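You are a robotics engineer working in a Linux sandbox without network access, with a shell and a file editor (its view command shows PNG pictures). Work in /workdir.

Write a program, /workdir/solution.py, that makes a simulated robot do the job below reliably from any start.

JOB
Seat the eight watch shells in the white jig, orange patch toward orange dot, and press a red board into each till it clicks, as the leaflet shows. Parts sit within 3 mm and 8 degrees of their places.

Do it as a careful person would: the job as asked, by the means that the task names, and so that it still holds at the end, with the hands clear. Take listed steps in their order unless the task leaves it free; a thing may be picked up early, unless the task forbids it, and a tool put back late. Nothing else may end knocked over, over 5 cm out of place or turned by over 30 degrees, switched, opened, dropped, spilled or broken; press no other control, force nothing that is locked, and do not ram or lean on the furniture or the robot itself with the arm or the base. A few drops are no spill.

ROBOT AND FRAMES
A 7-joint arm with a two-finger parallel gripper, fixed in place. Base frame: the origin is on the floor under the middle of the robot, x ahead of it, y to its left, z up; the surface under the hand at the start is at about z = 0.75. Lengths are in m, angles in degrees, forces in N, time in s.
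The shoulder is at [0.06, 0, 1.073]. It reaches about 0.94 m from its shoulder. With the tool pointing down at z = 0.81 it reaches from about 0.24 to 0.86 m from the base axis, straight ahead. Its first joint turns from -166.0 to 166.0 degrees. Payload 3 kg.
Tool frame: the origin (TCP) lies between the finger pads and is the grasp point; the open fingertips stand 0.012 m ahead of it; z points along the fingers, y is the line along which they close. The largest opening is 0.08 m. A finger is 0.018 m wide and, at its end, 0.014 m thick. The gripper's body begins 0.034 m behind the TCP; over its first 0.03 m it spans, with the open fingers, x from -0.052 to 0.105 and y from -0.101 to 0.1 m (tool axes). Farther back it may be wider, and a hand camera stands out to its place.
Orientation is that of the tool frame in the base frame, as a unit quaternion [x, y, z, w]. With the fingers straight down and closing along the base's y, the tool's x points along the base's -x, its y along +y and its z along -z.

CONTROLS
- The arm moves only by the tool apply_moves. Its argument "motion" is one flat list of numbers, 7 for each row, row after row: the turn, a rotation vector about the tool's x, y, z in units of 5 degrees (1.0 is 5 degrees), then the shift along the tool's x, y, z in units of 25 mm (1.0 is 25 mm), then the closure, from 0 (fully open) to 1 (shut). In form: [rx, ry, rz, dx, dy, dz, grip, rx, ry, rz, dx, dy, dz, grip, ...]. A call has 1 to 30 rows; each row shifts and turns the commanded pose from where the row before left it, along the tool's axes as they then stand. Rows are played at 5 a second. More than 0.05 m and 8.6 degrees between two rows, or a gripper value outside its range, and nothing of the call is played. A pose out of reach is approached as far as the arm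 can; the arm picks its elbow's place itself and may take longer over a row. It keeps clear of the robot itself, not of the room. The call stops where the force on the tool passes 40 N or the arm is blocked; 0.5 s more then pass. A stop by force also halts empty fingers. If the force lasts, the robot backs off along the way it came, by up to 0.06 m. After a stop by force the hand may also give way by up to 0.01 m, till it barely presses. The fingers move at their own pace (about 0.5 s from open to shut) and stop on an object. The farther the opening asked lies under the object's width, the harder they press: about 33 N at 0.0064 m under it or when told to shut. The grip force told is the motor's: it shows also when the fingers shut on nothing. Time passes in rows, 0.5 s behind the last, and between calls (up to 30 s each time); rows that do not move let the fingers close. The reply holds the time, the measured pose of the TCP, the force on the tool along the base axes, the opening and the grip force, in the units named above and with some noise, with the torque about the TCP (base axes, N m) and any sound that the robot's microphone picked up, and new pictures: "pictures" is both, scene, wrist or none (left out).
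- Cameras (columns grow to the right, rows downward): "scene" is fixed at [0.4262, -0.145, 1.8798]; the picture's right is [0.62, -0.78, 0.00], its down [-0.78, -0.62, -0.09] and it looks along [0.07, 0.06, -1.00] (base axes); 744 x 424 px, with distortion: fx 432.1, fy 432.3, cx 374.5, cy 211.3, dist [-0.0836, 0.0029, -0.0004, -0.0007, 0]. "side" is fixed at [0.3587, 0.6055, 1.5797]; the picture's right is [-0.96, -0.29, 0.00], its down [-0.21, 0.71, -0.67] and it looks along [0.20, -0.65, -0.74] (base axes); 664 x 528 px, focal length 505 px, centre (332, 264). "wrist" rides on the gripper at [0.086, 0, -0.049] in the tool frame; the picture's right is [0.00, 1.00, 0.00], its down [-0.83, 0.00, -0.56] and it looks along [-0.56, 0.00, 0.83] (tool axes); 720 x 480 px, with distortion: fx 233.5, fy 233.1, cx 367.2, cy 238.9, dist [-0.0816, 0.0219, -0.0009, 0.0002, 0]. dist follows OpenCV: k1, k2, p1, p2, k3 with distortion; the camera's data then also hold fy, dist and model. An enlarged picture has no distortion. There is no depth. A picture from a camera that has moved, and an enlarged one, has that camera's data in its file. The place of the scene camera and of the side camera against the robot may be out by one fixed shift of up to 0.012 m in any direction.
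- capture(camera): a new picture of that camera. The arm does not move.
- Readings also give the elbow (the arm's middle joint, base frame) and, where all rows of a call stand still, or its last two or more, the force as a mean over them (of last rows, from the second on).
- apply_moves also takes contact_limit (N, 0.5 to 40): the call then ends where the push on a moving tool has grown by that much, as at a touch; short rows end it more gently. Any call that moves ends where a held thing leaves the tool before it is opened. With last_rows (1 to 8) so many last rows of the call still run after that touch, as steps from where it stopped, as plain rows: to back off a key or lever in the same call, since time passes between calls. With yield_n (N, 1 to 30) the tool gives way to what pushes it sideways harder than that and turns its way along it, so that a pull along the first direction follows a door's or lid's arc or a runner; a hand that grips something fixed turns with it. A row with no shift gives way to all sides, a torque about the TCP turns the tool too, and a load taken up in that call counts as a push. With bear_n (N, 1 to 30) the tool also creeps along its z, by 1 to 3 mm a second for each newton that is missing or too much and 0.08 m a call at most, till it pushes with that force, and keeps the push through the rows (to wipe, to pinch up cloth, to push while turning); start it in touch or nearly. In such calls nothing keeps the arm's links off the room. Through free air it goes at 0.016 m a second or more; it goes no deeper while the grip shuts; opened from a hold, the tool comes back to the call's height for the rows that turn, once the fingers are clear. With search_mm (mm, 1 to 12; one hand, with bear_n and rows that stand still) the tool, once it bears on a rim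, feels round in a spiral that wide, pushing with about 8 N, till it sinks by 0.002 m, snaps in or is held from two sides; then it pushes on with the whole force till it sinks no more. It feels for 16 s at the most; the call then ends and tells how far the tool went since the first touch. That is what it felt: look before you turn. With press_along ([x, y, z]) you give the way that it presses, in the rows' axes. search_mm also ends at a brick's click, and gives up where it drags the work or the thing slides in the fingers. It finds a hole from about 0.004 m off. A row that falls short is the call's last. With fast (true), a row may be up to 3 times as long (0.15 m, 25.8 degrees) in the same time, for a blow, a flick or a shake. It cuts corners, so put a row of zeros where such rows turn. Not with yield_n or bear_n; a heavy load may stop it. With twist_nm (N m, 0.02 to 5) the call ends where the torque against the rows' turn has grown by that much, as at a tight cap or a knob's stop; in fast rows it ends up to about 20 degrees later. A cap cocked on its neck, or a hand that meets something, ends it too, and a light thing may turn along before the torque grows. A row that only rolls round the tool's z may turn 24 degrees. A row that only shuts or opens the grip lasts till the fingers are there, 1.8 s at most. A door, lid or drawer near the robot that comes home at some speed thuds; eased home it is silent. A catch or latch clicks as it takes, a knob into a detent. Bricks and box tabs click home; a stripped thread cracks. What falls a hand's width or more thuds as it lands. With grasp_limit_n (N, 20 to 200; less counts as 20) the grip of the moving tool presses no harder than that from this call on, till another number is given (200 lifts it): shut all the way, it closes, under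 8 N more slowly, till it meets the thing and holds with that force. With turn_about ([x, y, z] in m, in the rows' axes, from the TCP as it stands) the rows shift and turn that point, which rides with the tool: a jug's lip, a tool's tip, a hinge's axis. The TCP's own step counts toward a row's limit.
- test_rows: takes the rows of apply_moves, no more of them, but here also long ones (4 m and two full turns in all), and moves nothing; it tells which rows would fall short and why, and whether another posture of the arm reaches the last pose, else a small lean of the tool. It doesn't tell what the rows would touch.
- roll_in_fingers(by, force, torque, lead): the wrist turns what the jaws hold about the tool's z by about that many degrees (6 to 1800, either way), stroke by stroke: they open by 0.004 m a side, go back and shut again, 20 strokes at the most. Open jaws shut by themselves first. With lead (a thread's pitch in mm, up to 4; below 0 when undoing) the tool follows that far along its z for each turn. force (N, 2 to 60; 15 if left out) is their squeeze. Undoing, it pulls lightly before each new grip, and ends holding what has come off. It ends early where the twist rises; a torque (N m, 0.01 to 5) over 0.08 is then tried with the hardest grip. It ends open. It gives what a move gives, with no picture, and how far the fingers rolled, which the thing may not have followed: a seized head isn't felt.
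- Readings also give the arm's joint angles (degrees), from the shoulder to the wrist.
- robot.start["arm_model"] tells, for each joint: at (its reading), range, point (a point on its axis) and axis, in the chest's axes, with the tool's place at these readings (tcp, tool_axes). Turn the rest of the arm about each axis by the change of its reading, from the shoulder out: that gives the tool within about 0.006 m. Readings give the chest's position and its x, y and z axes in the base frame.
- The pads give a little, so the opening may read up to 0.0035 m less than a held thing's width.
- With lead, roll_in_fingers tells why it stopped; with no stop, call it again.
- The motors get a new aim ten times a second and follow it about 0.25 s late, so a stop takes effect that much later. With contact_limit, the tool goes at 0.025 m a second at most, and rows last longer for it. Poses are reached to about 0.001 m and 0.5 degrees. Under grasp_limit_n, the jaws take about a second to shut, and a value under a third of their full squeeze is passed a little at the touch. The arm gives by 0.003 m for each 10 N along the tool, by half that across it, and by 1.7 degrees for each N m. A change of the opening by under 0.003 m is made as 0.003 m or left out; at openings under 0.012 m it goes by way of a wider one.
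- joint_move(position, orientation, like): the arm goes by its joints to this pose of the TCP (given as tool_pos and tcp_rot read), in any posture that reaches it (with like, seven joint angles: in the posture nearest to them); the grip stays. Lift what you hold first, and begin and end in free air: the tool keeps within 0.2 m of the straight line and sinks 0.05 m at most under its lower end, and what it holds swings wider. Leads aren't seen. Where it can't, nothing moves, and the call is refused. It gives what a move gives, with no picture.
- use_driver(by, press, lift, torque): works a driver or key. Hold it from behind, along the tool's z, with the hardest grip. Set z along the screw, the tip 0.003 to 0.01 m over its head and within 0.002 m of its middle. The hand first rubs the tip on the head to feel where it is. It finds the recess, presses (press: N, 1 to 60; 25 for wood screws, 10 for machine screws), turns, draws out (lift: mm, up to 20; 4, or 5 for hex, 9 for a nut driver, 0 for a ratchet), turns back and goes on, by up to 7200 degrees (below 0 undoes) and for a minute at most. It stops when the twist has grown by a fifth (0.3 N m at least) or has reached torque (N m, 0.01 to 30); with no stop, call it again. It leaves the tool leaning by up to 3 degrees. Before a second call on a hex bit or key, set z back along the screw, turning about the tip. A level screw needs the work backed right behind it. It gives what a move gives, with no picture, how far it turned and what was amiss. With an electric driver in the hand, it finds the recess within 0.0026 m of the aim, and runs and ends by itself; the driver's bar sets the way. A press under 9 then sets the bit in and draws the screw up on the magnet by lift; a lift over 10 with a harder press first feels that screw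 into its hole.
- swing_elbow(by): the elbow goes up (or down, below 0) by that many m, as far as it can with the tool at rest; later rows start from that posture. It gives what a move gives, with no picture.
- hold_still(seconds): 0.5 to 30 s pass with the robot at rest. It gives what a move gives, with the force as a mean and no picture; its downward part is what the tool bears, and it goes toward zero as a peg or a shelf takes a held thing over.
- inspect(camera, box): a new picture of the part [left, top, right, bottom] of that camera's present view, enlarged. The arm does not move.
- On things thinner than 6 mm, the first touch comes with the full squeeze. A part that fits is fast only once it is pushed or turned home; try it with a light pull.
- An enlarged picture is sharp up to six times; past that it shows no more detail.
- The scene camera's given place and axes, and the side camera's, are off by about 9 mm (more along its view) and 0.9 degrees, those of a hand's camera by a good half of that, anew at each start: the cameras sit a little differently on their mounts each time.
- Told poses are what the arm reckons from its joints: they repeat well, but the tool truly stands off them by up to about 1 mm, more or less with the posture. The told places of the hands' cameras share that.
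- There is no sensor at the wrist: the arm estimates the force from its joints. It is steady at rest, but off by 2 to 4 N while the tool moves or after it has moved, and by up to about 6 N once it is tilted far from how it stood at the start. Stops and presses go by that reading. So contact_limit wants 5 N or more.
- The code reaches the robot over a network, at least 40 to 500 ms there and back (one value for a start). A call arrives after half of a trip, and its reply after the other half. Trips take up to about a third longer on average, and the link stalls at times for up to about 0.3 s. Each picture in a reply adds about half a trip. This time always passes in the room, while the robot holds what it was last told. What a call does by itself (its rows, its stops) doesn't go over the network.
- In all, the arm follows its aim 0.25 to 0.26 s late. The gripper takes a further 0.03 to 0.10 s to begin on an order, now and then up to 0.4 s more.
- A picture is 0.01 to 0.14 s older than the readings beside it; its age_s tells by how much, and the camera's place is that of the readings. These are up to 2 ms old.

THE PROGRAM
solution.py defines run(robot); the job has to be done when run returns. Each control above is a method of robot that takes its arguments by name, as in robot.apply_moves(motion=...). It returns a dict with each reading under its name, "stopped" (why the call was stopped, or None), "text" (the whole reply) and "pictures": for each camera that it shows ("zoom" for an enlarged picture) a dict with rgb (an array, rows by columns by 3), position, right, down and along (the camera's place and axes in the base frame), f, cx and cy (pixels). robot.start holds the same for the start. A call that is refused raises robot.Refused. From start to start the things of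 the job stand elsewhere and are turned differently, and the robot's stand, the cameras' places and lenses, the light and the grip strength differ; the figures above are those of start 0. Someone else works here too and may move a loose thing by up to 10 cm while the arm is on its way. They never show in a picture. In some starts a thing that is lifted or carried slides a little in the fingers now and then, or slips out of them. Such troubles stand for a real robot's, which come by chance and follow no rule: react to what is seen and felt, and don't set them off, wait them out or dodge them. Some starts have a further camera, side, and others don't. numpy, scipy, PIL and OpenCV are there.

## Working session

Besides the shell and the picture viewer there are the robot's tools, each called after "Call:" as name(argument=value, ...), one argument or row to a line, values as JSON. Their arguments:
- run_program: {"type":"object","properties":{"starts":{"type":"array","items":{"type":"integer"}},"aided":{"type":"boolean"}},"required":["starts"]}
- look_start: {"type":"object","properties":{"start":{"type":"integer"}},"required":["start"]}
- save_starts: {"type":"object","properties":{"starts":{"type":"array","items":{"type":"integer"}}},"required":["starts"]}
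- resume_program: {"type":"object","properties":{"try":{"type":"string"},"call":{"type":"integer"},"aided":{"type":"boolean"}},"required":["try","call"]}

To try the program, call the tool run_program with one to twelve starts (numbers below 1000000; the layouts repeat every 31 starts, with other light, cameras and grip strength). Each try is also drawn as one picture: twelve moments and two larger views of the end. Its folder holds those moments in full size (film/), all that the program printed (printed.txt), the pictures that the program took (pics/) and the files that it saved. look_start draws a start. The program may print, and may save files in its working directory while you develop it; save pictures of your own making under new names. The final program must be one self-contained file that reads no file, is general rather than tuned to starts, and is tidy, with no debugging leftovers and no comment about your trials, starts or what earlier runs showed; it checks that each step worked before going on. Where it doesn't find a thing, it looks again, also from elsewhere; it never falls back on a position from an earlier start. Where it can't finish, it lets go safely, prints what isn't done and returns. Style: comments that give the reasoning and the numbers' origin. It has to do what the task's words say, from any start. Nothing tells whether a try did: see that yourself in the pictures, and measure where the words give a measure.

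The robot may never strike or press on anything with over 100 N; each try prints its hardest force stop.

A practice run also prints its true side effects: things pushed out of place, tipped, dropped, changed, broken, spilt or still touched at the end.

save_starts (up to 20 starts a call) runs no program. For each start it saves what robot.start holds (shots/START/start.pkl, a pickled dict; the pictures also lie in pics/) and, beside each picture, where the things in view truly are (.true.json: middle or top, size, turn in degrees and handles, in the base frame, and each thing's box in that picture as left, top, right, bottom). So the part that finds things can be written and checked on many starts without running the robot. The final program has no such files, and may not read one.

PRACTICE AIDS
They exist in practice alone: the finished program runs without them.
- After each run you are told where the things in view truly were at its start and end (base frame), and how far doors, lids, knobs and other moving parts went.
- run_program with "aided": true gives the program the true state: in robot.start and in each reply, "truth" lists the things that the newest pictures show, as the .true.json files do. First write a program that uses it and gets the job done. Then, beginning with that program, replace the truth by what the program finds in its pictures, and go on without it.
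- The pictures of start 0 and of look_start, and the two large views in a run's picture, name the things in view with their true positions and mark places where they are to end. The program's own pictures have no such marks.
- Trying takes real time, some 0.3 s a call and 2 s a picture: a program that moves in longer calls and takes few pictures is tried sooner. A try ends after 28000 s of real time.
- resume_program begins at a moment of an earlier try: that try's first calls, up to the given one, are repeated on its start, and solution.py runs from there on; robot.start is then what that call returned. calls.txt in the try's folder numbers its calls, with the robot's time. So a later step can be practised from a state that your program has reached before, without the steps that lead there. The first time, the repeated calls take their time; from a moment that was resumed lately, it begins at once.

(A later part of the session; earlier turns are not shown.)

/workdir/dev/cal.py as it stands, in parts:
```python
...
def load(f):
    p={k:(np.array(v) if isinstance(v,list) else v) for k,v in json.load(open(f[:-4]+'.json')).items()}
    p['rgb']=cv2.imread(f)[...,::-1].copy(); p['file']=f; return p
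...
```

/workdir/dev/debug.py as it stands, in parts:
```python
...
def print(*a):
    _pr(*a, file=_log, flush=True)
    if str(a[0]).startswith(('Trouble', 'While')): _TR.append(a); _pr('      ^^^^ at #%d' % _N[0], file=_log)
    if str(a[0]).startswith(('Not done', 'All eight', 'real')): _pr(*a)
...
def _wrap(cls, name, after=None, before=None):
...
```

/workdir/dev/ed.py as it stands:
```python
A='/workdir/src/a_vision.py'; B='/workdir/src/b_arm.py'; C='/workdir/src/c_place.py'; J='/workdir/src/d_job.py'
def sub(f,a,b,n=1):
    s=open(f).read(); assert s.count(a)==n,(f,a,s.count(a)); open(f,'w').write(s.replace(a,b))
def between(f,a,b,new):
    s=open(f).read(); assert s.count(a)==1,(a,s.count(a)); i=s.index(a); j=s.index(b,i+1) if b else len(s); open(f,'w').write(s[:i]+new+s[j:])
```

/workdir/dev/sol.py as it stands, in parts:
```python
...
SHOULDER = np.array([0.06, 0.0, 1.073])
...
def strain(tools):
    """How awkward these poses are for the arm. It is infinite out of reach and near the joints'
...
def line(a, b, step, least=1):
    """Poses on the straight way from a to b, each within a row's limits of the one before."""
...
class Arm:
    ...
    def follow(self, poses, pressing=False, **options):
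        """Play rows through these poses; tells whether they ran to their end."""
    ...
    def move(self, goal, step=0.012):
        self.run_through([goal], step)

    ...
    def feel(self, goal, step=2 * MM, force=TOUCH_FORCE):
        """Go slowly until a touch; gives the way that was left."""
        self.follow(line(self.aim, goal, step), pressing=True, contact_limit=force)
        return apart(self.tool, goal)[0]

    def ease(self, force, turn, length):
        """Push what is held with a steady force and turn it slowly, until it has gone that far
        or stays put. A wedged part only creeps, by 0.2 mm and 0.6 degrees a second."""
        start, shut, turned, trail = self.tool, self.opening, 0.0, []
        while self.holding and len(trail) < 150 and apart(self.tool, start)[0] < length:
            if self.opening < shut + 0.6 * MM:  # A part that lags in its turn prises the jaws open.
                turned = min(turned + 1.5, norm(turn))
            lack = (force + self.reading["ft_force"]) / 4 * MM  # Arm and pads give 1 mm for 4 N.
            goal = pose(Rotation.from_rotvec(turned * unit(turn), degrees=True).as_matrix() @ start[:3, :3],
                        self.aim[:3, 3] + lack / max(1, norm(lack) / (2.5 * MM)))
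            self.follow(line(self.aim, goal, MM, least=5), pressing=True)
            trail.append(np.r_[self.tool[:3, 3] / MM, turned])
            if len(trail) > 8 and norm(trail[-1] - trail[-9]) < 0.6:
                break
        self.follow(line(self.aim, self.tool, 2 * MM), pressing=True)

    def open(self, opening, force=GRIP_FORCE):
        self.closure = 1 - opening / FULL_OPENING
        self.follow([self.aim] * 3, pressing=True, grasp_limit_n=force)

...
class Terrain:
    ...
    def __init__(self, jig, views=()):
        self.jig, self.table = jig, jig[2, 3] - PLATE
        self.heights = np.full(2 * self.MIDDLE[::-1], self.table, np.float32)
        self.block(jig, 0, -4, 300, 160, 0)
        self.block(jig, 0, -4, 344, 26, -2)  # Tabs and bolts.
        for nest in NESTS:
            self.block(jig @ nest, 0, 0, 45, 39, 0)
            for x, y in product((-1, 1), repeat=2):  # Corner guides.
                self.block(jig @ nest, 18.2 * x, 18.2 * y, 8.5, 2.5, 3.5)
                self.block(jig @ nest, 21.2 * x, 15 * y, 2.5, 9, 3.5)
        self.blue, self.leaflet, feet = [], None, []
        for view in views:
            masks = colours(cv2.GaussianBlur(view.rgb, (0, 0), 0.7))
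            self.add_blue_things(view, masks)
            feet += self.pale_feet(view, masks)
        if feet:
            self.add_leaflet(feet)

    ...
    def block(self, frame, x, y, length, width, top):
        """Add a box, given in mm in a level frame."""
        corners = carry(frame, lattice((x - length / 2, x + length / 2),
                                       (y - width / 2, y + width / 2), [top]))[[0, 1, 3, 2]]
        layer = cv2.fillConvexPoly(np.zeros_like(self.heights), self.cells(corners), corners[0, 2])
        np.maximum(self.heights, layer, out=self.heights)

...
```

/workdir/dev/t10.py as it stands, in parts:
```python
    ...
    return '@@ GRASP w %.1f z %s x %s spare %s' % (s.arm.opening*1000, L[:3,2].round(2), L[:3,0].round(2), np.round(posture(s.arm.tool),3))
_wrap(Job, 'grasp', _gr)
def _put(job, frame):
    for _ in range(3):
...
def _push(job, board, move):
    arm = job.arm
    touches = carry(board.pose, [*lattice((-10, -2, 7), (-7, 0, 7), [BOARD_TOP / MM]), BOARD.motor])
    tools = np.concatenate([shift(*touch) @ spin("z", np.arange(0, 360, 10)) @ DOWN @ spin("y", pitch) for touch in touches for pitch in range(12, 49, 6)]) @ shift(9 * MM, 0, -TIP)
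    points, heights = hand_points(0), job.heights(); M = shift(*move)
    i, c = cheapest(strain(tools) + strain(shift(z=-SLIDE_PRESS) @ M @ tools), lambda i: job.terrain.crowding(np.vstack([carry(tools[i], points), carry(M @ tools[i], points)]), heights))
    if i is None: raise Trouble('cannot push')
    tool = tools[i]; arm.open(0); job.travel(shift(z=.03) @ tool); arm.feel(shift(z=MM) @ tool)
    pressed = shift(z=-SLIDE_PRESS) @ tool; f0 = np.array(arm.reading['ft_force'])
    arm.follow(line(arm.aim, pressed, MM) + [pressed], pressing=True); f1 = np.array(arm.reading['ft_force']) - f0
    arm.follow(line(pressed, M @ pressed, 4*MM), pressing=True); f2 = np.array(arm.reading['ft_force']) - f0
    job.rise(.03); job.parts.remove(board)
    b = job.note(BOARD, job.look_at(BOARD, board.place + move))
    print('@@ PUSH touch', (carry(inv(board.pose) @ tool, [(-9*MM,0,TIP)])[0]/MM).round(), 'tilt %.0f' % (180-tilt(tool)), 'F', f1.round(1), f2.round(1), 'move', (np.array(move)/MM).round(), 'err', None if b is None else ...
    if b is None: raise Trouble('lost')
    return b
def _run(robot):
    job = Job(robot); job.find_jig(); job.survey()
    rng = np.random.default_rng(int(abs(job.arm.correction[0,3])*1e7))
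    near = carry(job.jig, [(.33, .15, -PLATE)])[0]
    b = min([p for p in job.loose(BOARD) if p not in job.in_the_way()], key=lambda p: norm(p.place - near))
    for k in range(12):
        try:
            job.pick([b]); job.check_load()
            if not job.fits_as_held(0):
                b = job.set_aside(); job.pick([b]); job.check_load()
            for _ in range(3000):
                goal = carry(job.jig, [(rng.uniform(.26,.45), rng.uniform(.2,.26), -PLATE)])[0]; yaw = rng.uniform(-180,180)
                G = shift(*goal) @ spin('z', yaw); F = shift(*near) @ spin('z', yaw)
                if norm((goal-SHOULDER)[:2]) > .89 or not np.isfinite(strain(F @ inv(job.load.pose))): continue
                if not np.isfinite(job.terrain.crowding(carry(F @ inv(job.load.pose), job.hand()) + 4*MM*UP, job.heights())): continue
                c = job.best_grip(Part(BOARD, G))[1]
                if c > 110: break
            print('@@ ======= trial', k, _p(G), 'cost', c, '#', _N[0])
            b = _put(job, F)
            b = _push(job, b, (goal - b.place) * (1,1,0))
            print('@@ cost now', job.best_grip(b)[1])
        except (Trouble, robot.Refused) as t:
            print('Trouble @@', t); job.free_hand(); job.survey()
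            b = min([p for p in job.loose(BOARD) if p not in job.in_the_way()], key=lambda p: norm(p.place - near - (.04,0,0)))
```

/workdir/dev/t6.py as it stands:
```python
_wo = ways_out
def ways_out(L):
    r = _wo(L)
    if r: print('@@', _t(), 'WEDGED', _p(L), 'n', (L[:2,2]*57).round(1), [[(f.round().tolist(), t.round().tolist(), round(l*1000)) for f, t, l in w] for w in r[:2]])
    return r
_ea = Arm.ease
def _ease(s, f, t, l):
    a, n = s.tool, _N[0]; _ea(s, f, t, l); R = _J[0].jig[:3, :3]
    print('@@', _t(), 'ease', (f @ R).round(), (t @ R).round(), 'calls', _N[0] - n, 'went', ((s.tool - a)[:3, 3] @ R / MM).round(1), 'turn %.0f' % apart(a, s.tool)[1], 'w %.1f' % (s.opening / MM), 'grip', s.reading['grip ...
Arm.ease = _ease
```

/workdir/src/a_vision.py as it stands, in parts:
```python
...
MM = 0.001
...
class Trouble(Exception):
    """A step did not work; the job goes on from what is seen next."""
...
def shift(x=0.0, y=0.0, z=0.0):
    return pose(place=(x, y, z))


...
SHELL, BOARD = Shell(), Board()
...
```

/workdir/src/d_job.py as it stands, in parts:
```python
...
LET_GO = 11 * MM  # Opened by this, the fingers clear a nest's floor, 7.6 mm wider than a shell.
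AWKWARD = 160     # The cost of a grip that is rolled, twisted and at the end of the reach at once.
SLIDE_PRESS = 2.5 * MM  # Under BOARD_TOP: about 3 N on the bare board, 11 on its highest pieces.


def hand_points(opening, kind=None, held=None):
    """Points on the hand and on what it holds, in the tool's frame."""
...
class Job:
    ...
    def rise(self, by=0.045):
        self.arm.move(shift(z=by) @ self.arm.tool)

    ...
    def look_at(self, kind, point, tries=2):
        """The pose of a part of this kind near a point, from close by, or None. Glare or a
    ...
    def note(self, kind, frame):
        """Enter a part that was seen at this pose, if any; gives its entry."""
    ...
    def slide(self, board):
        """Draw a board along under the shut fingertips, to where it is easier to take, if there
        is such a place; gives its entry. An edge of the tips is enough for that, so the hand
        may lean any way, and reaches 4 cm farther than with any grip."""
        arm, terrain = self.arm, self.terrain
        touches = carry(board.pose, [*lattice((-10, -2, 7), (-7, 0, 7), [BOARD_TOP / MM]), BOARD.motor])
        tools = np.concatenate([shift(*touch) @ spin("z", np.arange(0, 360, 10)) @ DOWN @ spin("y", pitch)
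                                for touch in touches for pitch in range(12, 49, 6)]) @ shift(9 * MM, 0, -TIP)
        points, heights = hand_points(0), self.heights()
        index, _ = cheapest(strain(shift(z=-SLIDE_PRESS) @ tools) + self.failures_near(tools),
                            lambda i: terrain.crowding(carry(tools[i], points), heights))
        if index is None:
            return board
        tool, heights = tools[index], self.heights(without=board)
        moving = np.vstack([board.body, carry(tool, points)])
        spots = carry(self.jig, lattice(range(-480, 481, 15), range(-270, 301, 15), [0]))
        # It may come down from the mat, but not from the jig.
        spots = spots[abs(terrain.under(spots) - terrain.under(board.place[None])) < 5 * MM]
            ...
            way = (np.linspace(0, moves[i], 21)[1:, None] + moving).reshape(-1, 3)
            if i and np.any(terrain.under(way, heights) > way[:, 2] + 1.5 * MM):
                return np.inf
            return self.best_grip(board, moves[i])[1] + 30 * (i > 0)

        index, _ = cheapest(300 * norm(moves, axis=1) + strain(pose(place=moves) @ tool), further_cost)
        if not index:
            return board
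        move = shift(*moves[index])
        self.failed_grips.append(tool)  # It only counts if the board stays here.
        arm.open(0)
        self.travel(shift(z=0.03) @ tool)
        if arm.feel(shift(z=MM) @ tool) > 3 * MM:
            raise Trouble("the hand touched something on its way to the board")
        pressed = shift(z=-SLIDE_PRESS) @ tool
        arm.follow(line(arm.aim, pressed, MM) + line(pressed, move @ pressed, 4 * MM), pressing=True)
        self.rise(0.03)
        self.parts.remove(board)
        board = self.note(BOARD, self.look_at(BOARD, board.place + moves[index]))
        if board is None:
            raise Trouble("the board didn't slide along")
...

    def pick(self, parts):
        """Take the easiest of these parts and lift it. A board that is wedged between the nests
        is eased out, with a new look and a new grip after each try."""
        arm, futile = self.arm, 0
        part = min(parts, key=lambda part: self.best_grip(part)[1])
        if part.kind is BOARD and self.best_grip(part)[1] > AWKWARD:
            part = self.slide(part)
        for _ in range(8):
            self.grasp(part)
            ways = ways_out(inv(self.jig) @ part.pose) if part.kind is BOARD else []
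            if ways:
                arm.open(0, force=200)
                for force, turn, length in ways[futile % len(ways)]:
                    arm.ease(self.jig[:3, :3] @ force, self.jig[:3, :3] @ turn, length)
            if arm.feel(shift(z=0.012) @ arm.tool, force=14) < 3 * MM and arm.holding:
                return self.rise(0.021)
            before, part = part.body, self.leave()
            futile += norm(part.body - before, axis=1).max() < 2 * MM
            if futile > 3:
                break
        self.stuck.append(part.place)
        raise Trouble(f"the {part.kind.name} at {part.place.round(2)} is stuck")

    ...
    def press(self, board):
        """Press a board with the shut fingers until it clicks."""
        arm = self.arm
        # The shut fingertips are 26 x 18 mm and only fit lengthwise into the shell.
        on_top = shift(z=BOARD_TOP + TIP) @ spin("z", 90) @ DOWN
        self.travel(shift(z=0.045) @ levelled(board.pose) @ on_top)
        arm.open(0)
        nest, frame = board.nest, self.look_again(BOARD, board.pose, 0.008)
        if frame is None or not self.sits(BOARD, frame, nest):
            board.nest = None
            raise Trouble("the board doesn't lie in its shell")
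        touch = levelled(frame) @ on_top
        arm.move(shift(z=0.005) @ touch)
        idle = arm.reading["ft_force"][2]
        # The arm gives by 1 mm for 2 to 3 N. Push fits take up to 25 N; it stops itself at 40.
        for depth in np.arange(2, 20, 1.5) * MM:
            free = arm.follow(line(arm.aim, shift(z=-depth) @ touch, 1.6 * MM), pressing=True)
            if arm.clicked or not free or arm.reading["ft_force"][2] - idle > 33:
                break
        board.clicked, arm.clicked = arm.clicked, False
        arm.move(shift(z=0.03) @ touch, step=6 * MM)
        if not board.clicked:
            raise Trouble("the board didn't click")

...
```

View /tmp/m.png

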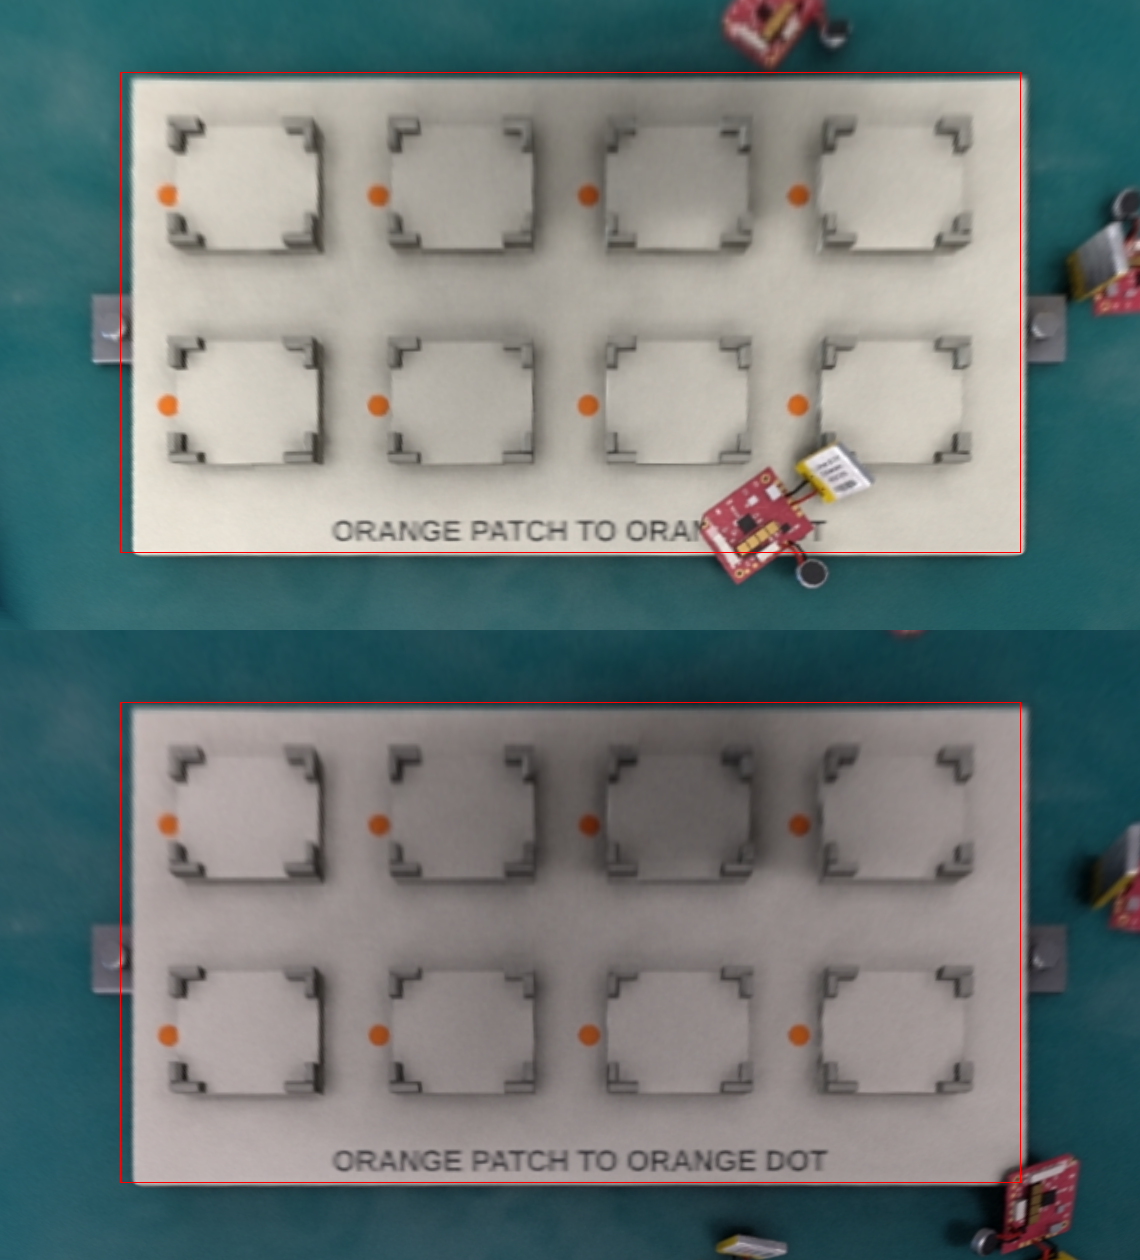

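```bash
cd /workdir/dev && cat > e4.py <<'E'
from ed import *
sub(C,"""        self.block(jig, 0, -4, 300, 160, 0)
        self.block(jig, 0, -4, 344, 26, -2)  # Tabs and bolts.
""","""        self.block(jig, 3, -5.5, 300, 160, 0)
        self.block(jig, 3, -5.5, 344, 24, -5)  # Tabs and bolts.
""")
sub(B,'''    def ease(self, force, turn, length):
''','''    def bear(self, touch, force):
        """Press down from the pose of first touch, until there is a click or that force."""
        self.move(shift(z=5 * MM) @ touch)
        idle = self.reading["ft_force"][2]
        for depth in np.arange(2, 20, 1.5) * MM:  # The arm gives by 1 mm for 2 to 4 N.
            free = self.follow(line(self.aim, shift(z=-depth) @ touch, 1.6 * MM), pressing=True)
            if self.clicked or not free or self.reading["ft_force"][2] - idle > force:
                break

    def ease(self, force, turn, length):
''')
between(J,"        arm.move(shift(z=0.005) @ touch)\n","        board.clicked, arm.clicked =","""        arm.bear(touch, 33)  # Push fits take up to 25 N; the arm stops itself at 40.
""")
between(J,"        if arm.feel(shift(z=MM) @ tool) > 3 * MM:","    def pick(",'''        if arm.feel(shift(z=5 * MM) @ tool) > 3 * MM:
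            raise Trouble("the hand touched something on its way to the board")
        arm.bear(tool, 7)  # With less, the tool's scatter would lift the tips now and then.
        arm.follow(line(arm.aim, shift(*moves[index]) @ arm.aim, 4 * MM), pressing=True)
        self.rise(0.03)
        self.parts.remove(board)
        for share in (1, 0.6, 0.2):  # It may have stayed behind.
            frame = self.look_at(BOARD, board.place + share * moves[index])
            if frame is not None:
                return self.note(BOARD, frame)
        raise Trouble("the board isn't where it was slid to")

''')
sub(J,"        move = shift(*moves[index])\n","")
sub(J,"strain(shift(z=-SLIDE_PRESS) @ tools)","strain(shift(z=-4 * MM) @ tools)")
between(J,"SLIDE_PRESS = 2.5","\n\n","")
s=open(J).read().replace("at once.\n\n\n\ndef","at once.\n\n\ndef"); open(J,'w').write(s)
T='/workdir/dev/t10.py'
sub(T,"shift(z=-SLIDE_PRESS) @ M","shift(z=-4*MM) @ M")
sub(T,"arm.feel(shift(z=MM) @ tool)","arm.feel(shift(z=5*MM) @ tool)")
sub(T,"pressed = shift(z=-SLIDE_PRESS) @ tool; f0","f0")
sub(T,"arm.follow(line(arm.aim, pressed, MM) + [pressed], pressing=True); f1","arm.bear(tool, 7); pressed = arm.aim; print('@@ depth %.1f %.1f' % ((tool-pressed)[2,3]*1000, (tool-arm.tool)[2,3]*1000)); f1")
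sub(T,"""                if norm((goal-SHOULDER)[:2]) > .89 or not np.isfinite(strain(F @ inv(job.load.pose))): continue
""","""                if norm((goal-SHOULDER)[:2]) > .89 or not np.isfinite(strain(F @ inv(job.load.pose))): continue
                if _ < 2000 and k % 2 and 50 < yaw < 130: continue
""")
sub(T,"_wrap(Job, 'grasp', _gr)","_wrap(Job, 'grasp', _gr)\n_wrap(Arm, 'bear', lambda r, s, t, f: '@@ depth %.1f %.1f F %s' % ((t-s.aim)[2,3]*1000, (t-s.tool)[2,3]*1000, s.reading['ft_force']))")
sub(T," print('@@ depth %.1f %.1f' % ((tool-pressed)[2,3]*1000, (tool-arm.tool)[2,3]*1000));","")
sub(T,"if c > 110: break","if c > 170: break")
E
python3 e4.py && cd .. && sed -n 1,12p src/d_job.py && ./mk.sh dev/debug.py dev/t6.py dev/t10.py
```

```text
# ---------------------------------------------------------------- the job

HOVER = 55 * MM   # From this far back the camera sees a part whole, past the fingertips.
LET_GO = 11 * MM  # Opened by this, the fingers clear a nest's floor, 7.6 mm wider than a shell.
AWKWARD = 160     # The cost of a grip that is rolled, twisted and at the end of the reach at once.


def hand_points(opening, kind=None, held=None):
    """Points on the hand and on what it holds, in the tool's frame."""
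    load = [carry(held, kind.body)] if kind else []
1539 dev/sol.py
```

Call:
run_program(
  starts=[4,35],
  aided=true,
)

```text
start 4: the program ran to its end; ended at 1651 s after 651 calls; force stops 0; side effects: none; picture: runs/035_start4/film.png
truly, at the start (base frame, m): bare watch shell middle [0.449, 0.336, 0.759], turned -70.0 degrees; bare watch shell middle [0.465, 0.264, 0.759], turned -77.0 degrees; bare watch shell middle [0.504, 0.348, 0.759], turned 92.0 degrees; bare watch shell middle [0.52, 0.276, 0.759], turned -80.0 degrees; bare watch shell middle [0.559, 0.36, 0.759], turned -88.0 degrees; bare watch shell middle [0.575, 0.288, 0.759], turned 106.0 degrees; bare watch shell middle [0.613, 0.373, 0.759], turned -79.0 degrees; bare watch shell middle [0.629, 0.3, 0.759], turned -68.0 degrees; red watch board middle [0.422, -0.235, 0.762], turned -67.0 degrees; red watch board middle [0.451, -0.448, 0.765], turned 81.0 degrees; red watch board middle [0.41, -0.314, 0.767], turned -132.0 degrees; red watch board middle [0.533, -0.069, 0.773], turned -54.0 degrees; red watch board middle [0.581, -0.468, 0.761], turned -12.0 degrees; red watch board middle [0.529, -0.335, 0.767], turned 19.0 degrees; red watch board middle [0.719, -0.079, 0.761], turned -38.0 degrees; red watch board middle [0.632, -0.191, 0.761], turned 95.0 degrees
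truly, at the end (base frame, m): bare watch shell middle [0.449, 0.336, 0.759], turned -70.0 degrees; bare watch shell middle [0.465, 0.264, 0.759], turned -77.0 degrees; bare watch shell middle [0.504, 0.348, 0.759], turned 92.0 degrees; bare watch shell middle [0.52, 0.276, 0.759], turned -80.0 degrees; bare watch shell middle [0.559, 0.36, 0.759], turned -88.0 degrees; bare watch shell middle [0.575, 0.288, 0.759], turned 106.0 degrees; bare watch shell middle [0.613, 0.373, 0.759], turned -79.0 degrees; bare watch shell middle [0.629, 0.3, 0.759], turned -68.0 degrees; red watch board middle [0.422, -0.235, 0.762], turned -67.0 degrees; red watch board middle [0.451, -0.448, 0.765], turned 81.0 degrees; red watch board middle [0.41, -0.314, 0.767], turned -132.0 degrees; red watch board middle [0.533, -0.069, 0.773], turned -54.0 degrees; red watch board middle [0.581, -0.468, 0.761], turned -12.0 degrees; red watch board middle [0.529, -0.335, 0.767], turned 19.0 degrees; red watch board middle [0.719, -0.079, 0.761], turned -38.0 degrees; red watch board middle [0.847, -0.329, 0.761], turned 61.0 degrees
real 1085 cpu 190 troubles 3

start 35: the program ran to its end; ended at 1604 s after 675 calls; force stops 0; side effects: none; picture: runs/035_start35/film.png
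truly, at the start (base frame, m): bare watch shell middle [0.449, 0.336, 0.759], turned -70.0 degrees; bare watch shell middle [0.465, 0.264, 0.759], turned -77.0 degrees; bare watch shell middle [0.504, 0.348, 0.759], turned 92.0 degrees; bare watch shell middle [0.52, 0.276, 0.759], turned -80.0 degrees; bare watch shell middle [0.559, 0.36, 0.759], turned -88.0 degrees; bare watch shell middle [0.575, 0.288, 0.759], turned 106.0 degrees; bare watch shell middle [0.613, 0.373, 0.759], turned -79.0 degrees; bare watch shell middle [0.629, 0.3, 0.759], turned -68.0 degrees; red watch board middle [0.422, -0.235, 0.762], turned -67.0 degrees; red watch board middle [0.451, -0.448, 0.765], turned 81.0 degrees; red watch board middle [0.41, -0.314, 0.767], turned -132.0 degrees; red watch board middle [0.533, -0.069, 0.773], turned -54.0 degrees; red watch board middle [0.581, -0.468, 0.761], turned -12.0 degrees; red watch board middle [0.529, -0.335, 0.767], turned 19.0 degrees; red watch board middle [0.719, -0.079, 0.761], turned -38.0 degrees; red watch board middle [0.632, -0.191, 0.761], turned 95.0 degrees
truly, at the end (base frame, m): bare watch shell middle [0.449, 0.336, 0.759], turned -70.0 degrees; bare watch shell middle [0.465, 0.264, 0.759], turned -77.0 degrees; bare watch shell middle [0.504, 0.348, 0.759], turned 92.0 degrees; bare watch shell middle [0.52, 0.276, 0.759], turned -80.0 degrees; bare watch shell middle [0.559, 0.36, 0.759], turned -88.0 degrees; bare watch shell middle [0.575, 0.288, 0.759], turned 106.0 degrees; bare watch shell middle [0.613, 0.373, 0.759], turned -79.0 degrees; bare watch shell middle [0.629, 0.3, 0.759], turned -68.0 degrees; red watch board middle [0.422, -0.235, 0.762], turned -67.0 degrees; red watch board middle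 [0.451, -0.448, 0.765], turned 81.0 degrees; red watch board middle [0.41, -0.314, 0.767], turned -132.0 degrees; red watch board middle [0.533, -0.069, 0.773], turned -54.0 degrees; red watch board middle [0.839, -0.25, 0.761], turned 135.0 degrees; red watch board middle [0.529, -0.335, 0.767], turned 19.0 degrees; red watch board middle [0.719, -0.079, 0.761], turned -38.0 degrees; red watch board middle [0.925, -0.254, 0.761], turned 56.0 degrees
real 1052 cpu 164 troubles 1
```

```bash
cd /workdir && for s in 4 35; do echo "#### $s"; grep -B1 -E "SLID" runs/035_start$s/log.txt | grep look_at | cut -c1-150; grep -E "@@|^While|\^\^|stopped=[^N]" runs/035_start$s/log.txt | grep -v "GRASP w [1-4]\.. z \[-0.2[0-9]* .*-0.9[3-9]*\]" | cut -c1-170; done
```

```text
#### 4
 416.1 #180    look_at board near [ 0.774 -0.297  0.75 ]: [ 814.3 -284.1  750.3] yaw 79.6 tilt 0.2 share 0.80
 588.5 #242    look_at board near [ 0.729 -0.282  0.75 ]: [ 739.2 -287.5  750.4] yaw 36.6 tilt 0.2 share 0.80
 703.4 #286    look_at board near [ 0.774 -0.297  0.749]: [ 812.9 -272.9  750.9] yaw 86.9 tilt 0.9 share 0.75
 943.6 #371    look_at board near [ 0.804 -0.372  0.75 ]: [ 843.1 -328.2  750.3] yaw 60.7 tilt 0.2 share 0.80
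1139.6 #441    look_at board near [ 0.804 -0.372  0.75 ]: [ 841.2 -331.8  750.4] yaw 78.3 tilt 0.2 share 0.84
1288.5 #505    look_at board near [ 0.819 -0.312  0.75 ]: [ 859.2 -268.5  750.2] yaw 116.0 tilt 0.4 share 0.75
1388.2 #547    look_at board near [ 0.804 -0.327  0.75 ]: [ 812.8 -313.8  750.6] yaw 109.2 tilt 0.2 share 0.80
1511.1 #596    look_at board near [ 0.818 -0.323  0.75 ]: [ 859.2 -317.6  750.1] yaw 83.3 tilt 0.2 share 0.81
 109.7 #50    follow stopped=stopped in row 11: the force on the tool changed by as much as was asked; the commanded pose now lies on the row's line, as far along as the 
Trouble @@ the hand touched something on its way to the board
      ^^^^ at #50
 217.1 #104    grasp @@ GRASP w 2.7 z [-0.18 -0.43 -0.88] x [ 0.19 -0.9   0.4 ] spare [  0.19   42.462   5.817 110.636]
@@ ======= trial 1 [ 854.9 -274.9  749.9] yaw 67.5 tilt 0.0 cost inf # 107
 235.0 #108    follow stopped=stopped in row 16: the held thing left the tool; the commanded pose is now the measured one heard=None F [-0.8, 0.0, 1.3] at [0.7036, -0.199
Trouble @@ stopped in row 16: the held thing left the tool; the commanded pose is now the measured one
      ^^^^ at #108
@@ ======= trial 2 [ 845.5 -269.5  749.9] yaw 83.3 tilt 0.0 cost inf # 143
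 358.9 #162    bear @@ depth 5.0 1.4 F [-2.8, 3.4, 8.3]
@@ PUSH touch [-10.   7.   3.] tilt 36 F [-1.6  2.6  7.1] [-2.6 -3.   4.6] move [87. 57. -0.] err [-6.9  5.3 -0.1] yaw -2.7 tilt 0.3
@@ cost now 269.8840645930719
 404.2 #175    bear @@ depth 5.0 0.6 F [-3.5, 3.9, 9.4]
 416.1 #180    slide @@ SLID [ 839.4 -275.7  750. ] yaw 80.5 tilt 0.1 -> [ 814.3 -284.1  750.3] yaw 79.6 tilt 0.2
 431.0 #186    grasp @@ GRASP w 4.5 z [ 0.33 -0.5  -0.8 ] x [ 0.36 -0.72  0.59] spare [  0.056  46.04   20.318 142.164]
 463.5 #204    grasp @@ GRASP w 2.7 z [-0.18 -0.43 -0.89] x [ 0.2  -0.9   0.39] spare [  0.188  41.867   6.521 110.973]
@@ ======= trial 3 [ 809.6 -258.5  749.9] yaw 61.6 tilt 0.0 cost 318.06079431875855 # 207
 532.6 #227    bear @@ depth 6.5 1.6 F [-5.0, 3.0, 11.2]
@@ PUSH touch [-10.   7.   3.] tilt 48 F [-3.1  2.1  9.9] [-3.8 -4.9  8.1] move [50. 69. -0.] err [-6.2 -1.6 -0.3] yaw -7.8 tilt 0.6
@@ cost now 225.8186934600734
 577.4 #238    bear @@ depth 5.0 0.9 F [-2.2, 2.6, 7.7]
 588.5 #242    slide @@ SLID [ 808.  -264.7  749.8] yaw 53.8 tilt 0.2 -> [ 739.2 -287.5  750.4] yaw 36.6 tilt 0.2
 609.1 #250    grasp @@ GRASP w 2.7 z [-0.08 -0.3  -0.95] x [ 0.54 -0.81  0.21] spare [   0.082   18.318   31.705 -114.165]
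@@ ======= trial 4 [ 830.4 -259.7  749.9] yaw 88.2 tilt 0.0 cost inf # 253
 655.1 #271    bear @@ depth 5.0 1.6 F [-3.4, 2.6, 8.4]
@@ PUSH touch [-10.   7.   3.] tilt 42 F [-2.6  1.9  7.3] [-3.1 -4.2  6.9] move [70. 68. -0.] err [-4.8  1.9 -0.8] yaw -1.4 tilt 0.2
@@ cost now 232.72999342430447
 693.3 #282    bear @@ depth 5.0 0.6 F [-5.1, 2.2, 9.0]
 703.4 #286    slide @@ SLID [ 828.3 -264.4  749.5] yaw 87.1 tilt 0.2 -> [ 812.9 -272.9  750.9] yaw 86.9 tilt 0.9
 726.8 #294    grasp @@ GRASP w 3.9 z [ 0.04 -0.1  -0.99] x [ 0.1  -0.99  0.1 ] spare [   0.025    2.474   51.009 -159.216]
@@ ======= trial 5 [ 860.1 -258.1  749.9] yaw -129.8 tilt 0.0 cost 186.0723972328639 # 297
 777.6 #314    bear @@ depth 5.0 0.9 F [-3.8, 2.3, 8.1]
@@ PUSH touch [7. 7. 3.] tilt 42 F [-2.5  0.9  8.6] [-4.  -2.1  7.7] move [100.  68.  -0.] err [10.1 -1.7 -0.1] yaw -1.2 tilt 0.1
@@ cost now 129.62350576047672
 810.2 #326    grasp @@ GRASP w 2.4 z [-0.45  0.16 -0.88] x [-0.35 -0.94  0.01] spare [ 0.023 24.537 37.414 59.363]
@@ ======= trial 6 [ 864.2 -306.1  749.9] yaw 61.1 tilt 0.0 cost inf # 329
 869.3 #349    bear @@ depth 6.5 1.6 F [-3.7, 4.4, 9.9]
@@ PUSH touch [-10.   7.   3.] tilt 42 F [-2.5  3.5  8.5] [-5.4 -1.9  6.4] move [105.  21.  -0.] err [-3.7  2.2  0.1] yaw -0.7 tilt 0.4
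@@ cost now inf
 922.2 #363    bear @@ depth 5.0 1.0 F [-4.3, 2.6, 8.3]
 943.6 #371    slide @@ SLID [ 860.6 -308.3  750.2] yaw 60.5 tilt 0.3 -> [ 843.1 -328.2  750.3] yaw 60.7 tilt 0.2
 955.5 #377    grasp @@ GRASP w 16.2 z [ 0.18 -0.29 -0.94] x [-0.98  0.04 -0.21] spare [  0.002   7.484  45.723 -40.623]
 998.8 #396    grasp @@ GRASP w 2.7 z [-0.18 -0.42 -0.89] x [ 0.19 -0.9   0.39] spare [  0.19   41.545   5.834 111.749]
@@ ======= trial 7 [ 853.3 -319.8  749.9] yaw 72.3 tilt 0.0 cost 281.9663987470181 # 399
1070.0 #419    bear @@ depth 6.5 1.6 F [-3.7, 3.1, 10.5]
@@ PUSH touch [-2.  7.  3.] tilt 42 F [-2.2  2.  10.5] [-2.9 -2.5  7.9] move [93.  7. -0.] err [-2.3  3.  -0.3] yaw 0.6 tilt 0.5
@@ cost now 261.8751859557442
1120.0 #434    bear @@ depth 6.5 1.2 F [-6.6, 4.5, 11.0]
1139.6 #441    slide @@ SLID [ 849.8 -321.1  749.8] yaw 72.8 tilt 0.1 -> [ 841.2 -331.8  750.4] yaw 78.3 tilt 0.2
1160.1 #448    grasp @@ GRASP w 3.3 z [ 0.23 -0.55 -0.8 ] x [ 0.44 -0.67  0.59] spare [  0.028  38.18   21.166 146.968]
1192.1 #466    grasp @@ GRASP w 2.7 z [-0.18 -0.43 -0.88] x [ 0.19 -0.9   0.4 ] spare [  0.188  42.893   6.132 109.676]
@@ ======= trial 8 [ 865.9 -262.4  749.9] yaw 119.4 tilt 0.0 cost inf # 469
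1220.8 #484    bear @@ depth 5.0 1.2 F [-3.9, 3.2, 8.3]
@@ PUSH touch [-2.  7.  3.] tilt 42 F [-2.1  1.7  7.7] [-3.6 -4.2  7.5] move [107.  64.  -0.] err [-1.9  6.8 -0.1] yaw -8.1 tilt 0.5
@@ cost now inf
1269.0 #498    bear @@ depth 5.0 1.0 F [-3.9, 1.4, 9.4]
1288.5 #505    slide @@ SLID [ 861.  -267.4  749.9] yaw 111.4 tilt 0.2 -> [ 859.2 -268.5  750.2] yaw 116.0 tilt 0.4
Trouble @@ no grip reaches the board at [ 0.86 -0.27  0.75]
      ^^^^ at #505
1374.1 #542    bear @@ depth 6.5 1.7 F [-3.3, 2.4, 8.5]
1388.2 #547    slide @@ SLID [ 859.4 -268.4  749.9] yaw 115.6 tilt 0.2 -> [ 812.8 -313.8  750.6] yaw 109.2 tilt 0.2
@@ ======= trial 10 [ 866.5 -316.9  749.9] yaw 80.0 tilt 0.0 cost inf # 556
1438.1 #572    bear @@ depth 5.0 0.7 F [-2.0, 3.6, 8.0]
@@ PUSH touch [-2.  7.  3.] tilt 42 F [-1.5  2.4  7.2] [-6.7 -1.7  6.2] move [107.  10.   0.] err [-1.8  4.   0.6] yaw 3.1 tilt 0.0
@@ cost now 192.97321990519856
1486.0 #586    bear @@ depth 6.5 1.3 F [-4.7, 4.0, 9.9]
1511.1 #596    slide @@ SLID [ 862.3 -318.   750. ] yaw 83.2 tilt 0.0 -> [ 859.2 -317.6  750.1] yaw 83.3 tilt 0.2
1529.7 #603    grasp @@ GRASP w 3.0 z [ 0.23 -0.56 -0.8 ] x [ 0.45 -0.67  0.6 ] spare [  0.018  35.434  25.268 145.714]
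1566.0 #623    grasp @@ GRASP w 2.7 z [-0.18 -0.43 -0.89] x [ 0.19 -0.9   0.4 ] spare [  0.189  42.378   6.191 110.047]
@@ ======= trial 11 [ 842.7 -331.3  749.9] yaw 63.3 tilt 0.0 cost 264.22060406849533 # 626
1633.8 #645    bear @@ depth 5.0 1.2 F [-3.5, 2.7, 8.3]
@@ PUSH touch [-10.   7.   3.] tilt 42 F [-2.4  2.5  8.1] [-5.1 -0.7  7.5] move [84. -4. -0.] err [-3.1  6.2  0.6] yaw -2.3 tilt 0.4
@@ cost now 204.67293919831113
#### 35
 217.7 #100    look_at board near [ 0.79  -0.267  0.75 ]: [ 814.5 -269.5  750.8] yaw 99.7 tilt 0.3 share 0.83
 607.7 #272    look_at board near [ 0.805 -0.372  0.751]: [ 810.4 -368.4  750.7] yaw 69.7 tilt 0.1 share 0.85
 877.8 #378    look_at board near [ 0.819 -0.327  0.751]: [ 861.4 -325.9  751. ] yaw 80.1 tilt 0.0 share 0.85
1243.5 #531    look_at board near [ 0.79  -0.372  0.751]: [ 793.9 -370.5  750.2] yaw 68.3 tilt 0.1 share 0.83
1367.7 #578    look_at board near [ 0.82  -0.282  0.751]: [ 827.6 -275.5  750.7] yaw 133.1 tilt 0.2 share 0.80
1519.9 #642    look_at board near [ 0.76  -0.327  0.751]: [ 763.6 -325.3  751. ] yaw 63.9 tilt 0.4 share 0.80
@@ ======= trial 0 [ 842.9 -267.9  750.4] yaw 90.8 tilt 0.0 cost inf # 63
 163.7 #81    bear @@ depth 6.5 1.0 F [-2.1, 2.0, 11.1]
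@@ PUSH touch [-10.   7.   3.] tilt 36 F [-1.2  0.9  9.4] [-6.9 -5.4 10.4] move [82. 59.  0.] err [-3.   2.8  0. ] yaw 4.9 tilt 0.2
@@ cost now 244.28479244344405
 207.1 #95    bear @@ depth 5.0 0.6 F [-2.0, 2.7, 8.0]
 217.7 #100    slide @@ SLID [ 840.1 -270.9  750.2] yaw 95.4 tilt 0.1 -> [ 814.5 -269.5  750.8] yaw 99.7 tilt 0.3
 238.5 #109    grasp @@ GRASP w 3.4 z [ 0.03 -0.23 -0.97] x [-0.5   0.84 -0.21] spare [  0.048   8.518  39.133 -22.826]
@@ ======= trial 1 [ 863.9 -257.8  750.4] yaw 136.0 tilt 0.0 cost inf # 131
 319.3 #149    bear @@ depth 6.5 2.1 F [-0.7, 0.6, 9.6]
@@ PUSH touch [-10.   7.   3.] tilt 48 F [ 0.3 -0.5  9.2] [-3.6 -4.1  9. ] move [103.  69.   0.] err [-1.   3.4  0.5] yaw 2.3 tilt 0.3
@@ cost now 108.35525677011924
 354.6 #162    grasp @@ GRASP w 2.9 z [-0.06 -0.52 -0.85] x [ 0.6  -0.7   0.38] spare [ 0.021 25.934 41.039 93.966]
 384.6 #180    grasp @@ GRASP w 2.9 z [-0.18 -0.42 -0.89] x [ 0.2  -0.9   0.39] spare [  0.189  41.523   6.023 111.327]
@@ ======= trial 2 [ 852.4 -261.4  750.4] yaw 132.1 tilt 0.0 cost inf # 183
 414.3 #199    bear @@ depth 6.5 2.1 F [-3.6, 2.5, 9.3]
@@ PUSH touch [-10.   7.   3.] tilt 42 F [-3.1  1.4  8.3] [-3.9 -3.4  7.1] move [93. 67.  0.] err [-0.8  7.2  0.8] yaw 9.3 tilt 0.3
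@@ cost now 35.46888923370173
 447.5 #212    grasp @@ GRASP w 2.9 z [-0.13 -0.6  -0.79] x [ 0.22 -0.79  0.57] spare [  0.037  38.59   32.851 103.233]
 476.1 #230    grasp @@ GRASP w 2.9 z [-0.18 -0.43 -0.89] x [ 0.19 -0.9   0.39] spare [  0.188  42.255   5.809 110.689]
@@ ======= trial 3 [ 864.5 -320.2  750.4] yaw 68.1 tilt 0.0 cost inf # 233
 545.2 #252    bear @@ depth 5.0 1.0 F [-3.9, 3.1, 11.0]
@@ PUSH touch [-10.   7.   3.] tilt 42 F [-2.2  1.8  9.1] [-4.5 -1.1  6.3] move [104.   6.   0.] err [-2.2  5.8  1. ] yaw 2.7 tilt 0.2
@@ cost now inf
 594.0 #267    bear @@ depth 8.0 2.4 F [-6.6, 3.8, 9.2]
 607.7 #272    slide @@ SLID [ 858.4 -320.1  751.2] yaw 70.8 tilt 0.1 -> [ 810.4 -368.4  750.7] yaw 69.7 tilt 0.1
 625.4 #279    grasp @@ GRASP w 2.9 z [-0.19 -0.33 -0.92] x [ 0.17 -0.94  0.3 ] spare [   0.026   13.825   33.084 -132.343]
@@ ======= trial 4 [ 856.7 -302.7  750.4] yaw 80.8 tilt 0.0 cost 281.30830422373117 # 282
 670.7 #300    bear @@ depth 6.5 1.5 F [-3.1, 2.6, 10.2]
@@ PUSH touch [-2.  7.  3.] tilt 42 F [-2.   2.1  9.3] [-5.3 -2.6  7.6] move [96. 25.  0.] err [-4.   2.9  0.2] yaw 1.7 tilt 0.2
@@ cost now 130.2232588175064
 706.3 #313    grasp @@ GRASP w 3.4 z [ 0.23 -0.55 -0.8 ] x [ 0.45 -0.67  0.59] spare [  0.027  38.239  22.495 143.936]
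 736.5 #331    grasp @@ GRASP w 2.9 z [-0.18 -0.42 -0.89] x [ 0.19 -0.9   0.39] spare [  0.189  42.091   6.04  110.395]
@@ ======= trial 5 [ 865.8 -324.7  750.4] yaw 76.5 tilt 0.0 cost inf # 334
 807.5 #355    bear @@ depth 5.0 1.6 F [-1.5, 2.3, 10.1]
@@ PUSH touch [-2.  7.  3.] tilt 42 F [-0.5  1.4  8.1] [-4.  -1.3  4.6] move [106.   2.   0.] err [-2.3  2.8  1. ] yaw 3.8 tilt 0.2
@@ cost now 248.54110407181372
 854.1 #369    bear @@ depth 6.5 1.9 F [-1.4, 1.1, 8.1]
 877.8 #378    slide @@ SLID [ 862.5 -326.3  751.4] yaw 80.3 tilt 0.1 -> [ 861.4 -325.9  751. ] yaw 80.1 tilt 0.0
 896.0 #385    grasp @@ GRASP w 5.0 z [ 0.32 -0.5  -0.8 ] x [ 0.36 -0.72  0.59] spare [  0.006  30.481  34.001 156.033]
 925.9 #403    grasp @@ GRASP w 2.9 z [-0.2  -0.33 -0.92] x [ 0.18 -0.94  0.3 ] spare [  0.189  31.088   7.419 122.295]
@@ ======= trial 6 [ 835.7 -298.6  750.4] yaw 64.5 tilt 0.0 cost 228.39514581393382 # 406
 982.6 #426    bear @@ depth 6.5 0.5 F [-1.8, 2.5, 12.5]
@@ PUSH touch [-10.   7.   3.] tilt 36 F [-1.4  2.9  9.9] [-4.6 -2.4  7.3] move [75. 29.  0.] err [-3.9  0.8  0.4] yaw -0.1 tilt 0.1
@@ cost now 205.1747792794758
1027.5 #440    bear @@ depth 6.5 2.8 F [-2.6, 2.2, 8.6]
Trouble @@ the board isn't where it was slid to
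      ^^^^ at #454
@@ ======= trial 8 [ 857.7 -300.8  750.4] yaw 65.7 tilt 0.0 cost inf # 492
1176.9 #510    bear @@ depth 6.5 1.3 F [-3.5, 1.7, 11.3]
@@ PUSH touch [-10.   7.   3.] tilt 42 F [-3.7  0.9  8.6] [-6.4 -1.3  6.9] move [97. 25.  0.] err [-2.8  0.3  1. ] yaw 3.6 tilt 0.4
@@ cost now inf
1227.8 #525    bear @@ depth 8.0 2.3 F [-4.6, 1.9, 9.6]
1243.5 #531    slide @@ SLID [ 856.3 -303.2  751.3] yaw 69.0 tilt 0.3 -> [ 793.9 -370.5  750.2] yaw 68.3 tilt 0.1
@@ ======= trial 9 [ 855.1 -258.3  750.4] yaw 131.7 tilt 0.0 cost inf # 541
1310.7 #558    bear @@ depth 6.5 2.4 F [-1.6, -0.8, 9.9]
@@ PUSH touch [-10.   7.   3.] tilt 48 F [-0.8 -0.2  8.6] [-5.7 -3.9 10.5] move [95. 68.  0.] err [-0.5  3.6  0.5] yaw 1.2 tilt 0.2
@@ cost now inf
1355.4 #573    bear @@ depth 8.0 2.7 F [-0.9, -1.3, 10.0]
1367.7 #578    slide @@ SLID [ 852.7 -261.1  750.9] yaw 132.6 tilt 0.3 -> [ 827.6 -275.5  750.7] yaw 133.1 tilt 0.2
1381.8 #584    grasp @@ GRASP w 2.9 z [-0.16 -0.52 -0.84] x [ 0.21 -0.85  0.48] spare [  0.06   39.818  23.691 112.051]
1409.5 #602    grasp @@ GRASP w 2.9 z [-0.18 -0.43 -0.89] x [ 0.2  -0.9   0.39] spare [  0.189  42.194   6.261 110.704]
@@ ======= trial 10 [ 824.9 -294.6  750.4] yaw 68.8 tilt 0.0 cost 212.99348753586472 # 605
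1466.6 #624    bear @@ depth 5.0 0.7 F [-0.7, 1.0, 10.6]
@@ PUSH touch [-10.   7.   3.] tilt 36 F [-1.8  1.8  8.4] [-5.5 -0.5  5.7] move [64. 32. -0.] err [-4.3  2.8  0. ] yaw -1.3 tilt 0.2
@@ cost now 196.63288405503107
1510.1 #638    bear @@ depth 6.5 1.5 F [-2.8, 2.2, 10.1]
1519.9 #642    slide @@ SLID [ 820.8 -297.6  750.5] yaw 67.5 tilt 0.0 -> [ 763.6 -325.3  751. ] yaw 63.9 tilt 0.4
1539.6 #649    grasp @@ GRASP w 2.9 z [-0.18 -0.43 -0.89] x [ 0.19 -0.9   0.4 ] spare [   0.087   30.616   15.252 -109.438]
@@ ======= trial 11 [ 841.1 -257.2  750.4] yaw 132.3 tilt 0.0 cost inf # 652
1587.9 #670    bear @@ depth 6.5 2.1 F [-1.0, -0.3, 8.7]
@@ PUSH touch [-10.   7.   3.] tilt 48 F [-0.8  0.3  7.3] [-5.4 -4.8  8.1] move [81. 70.  0.] err [-1.6  3.9  0.8] yaw 3.0 tilt 0.3
@@ cost now 178.75703059038838
```

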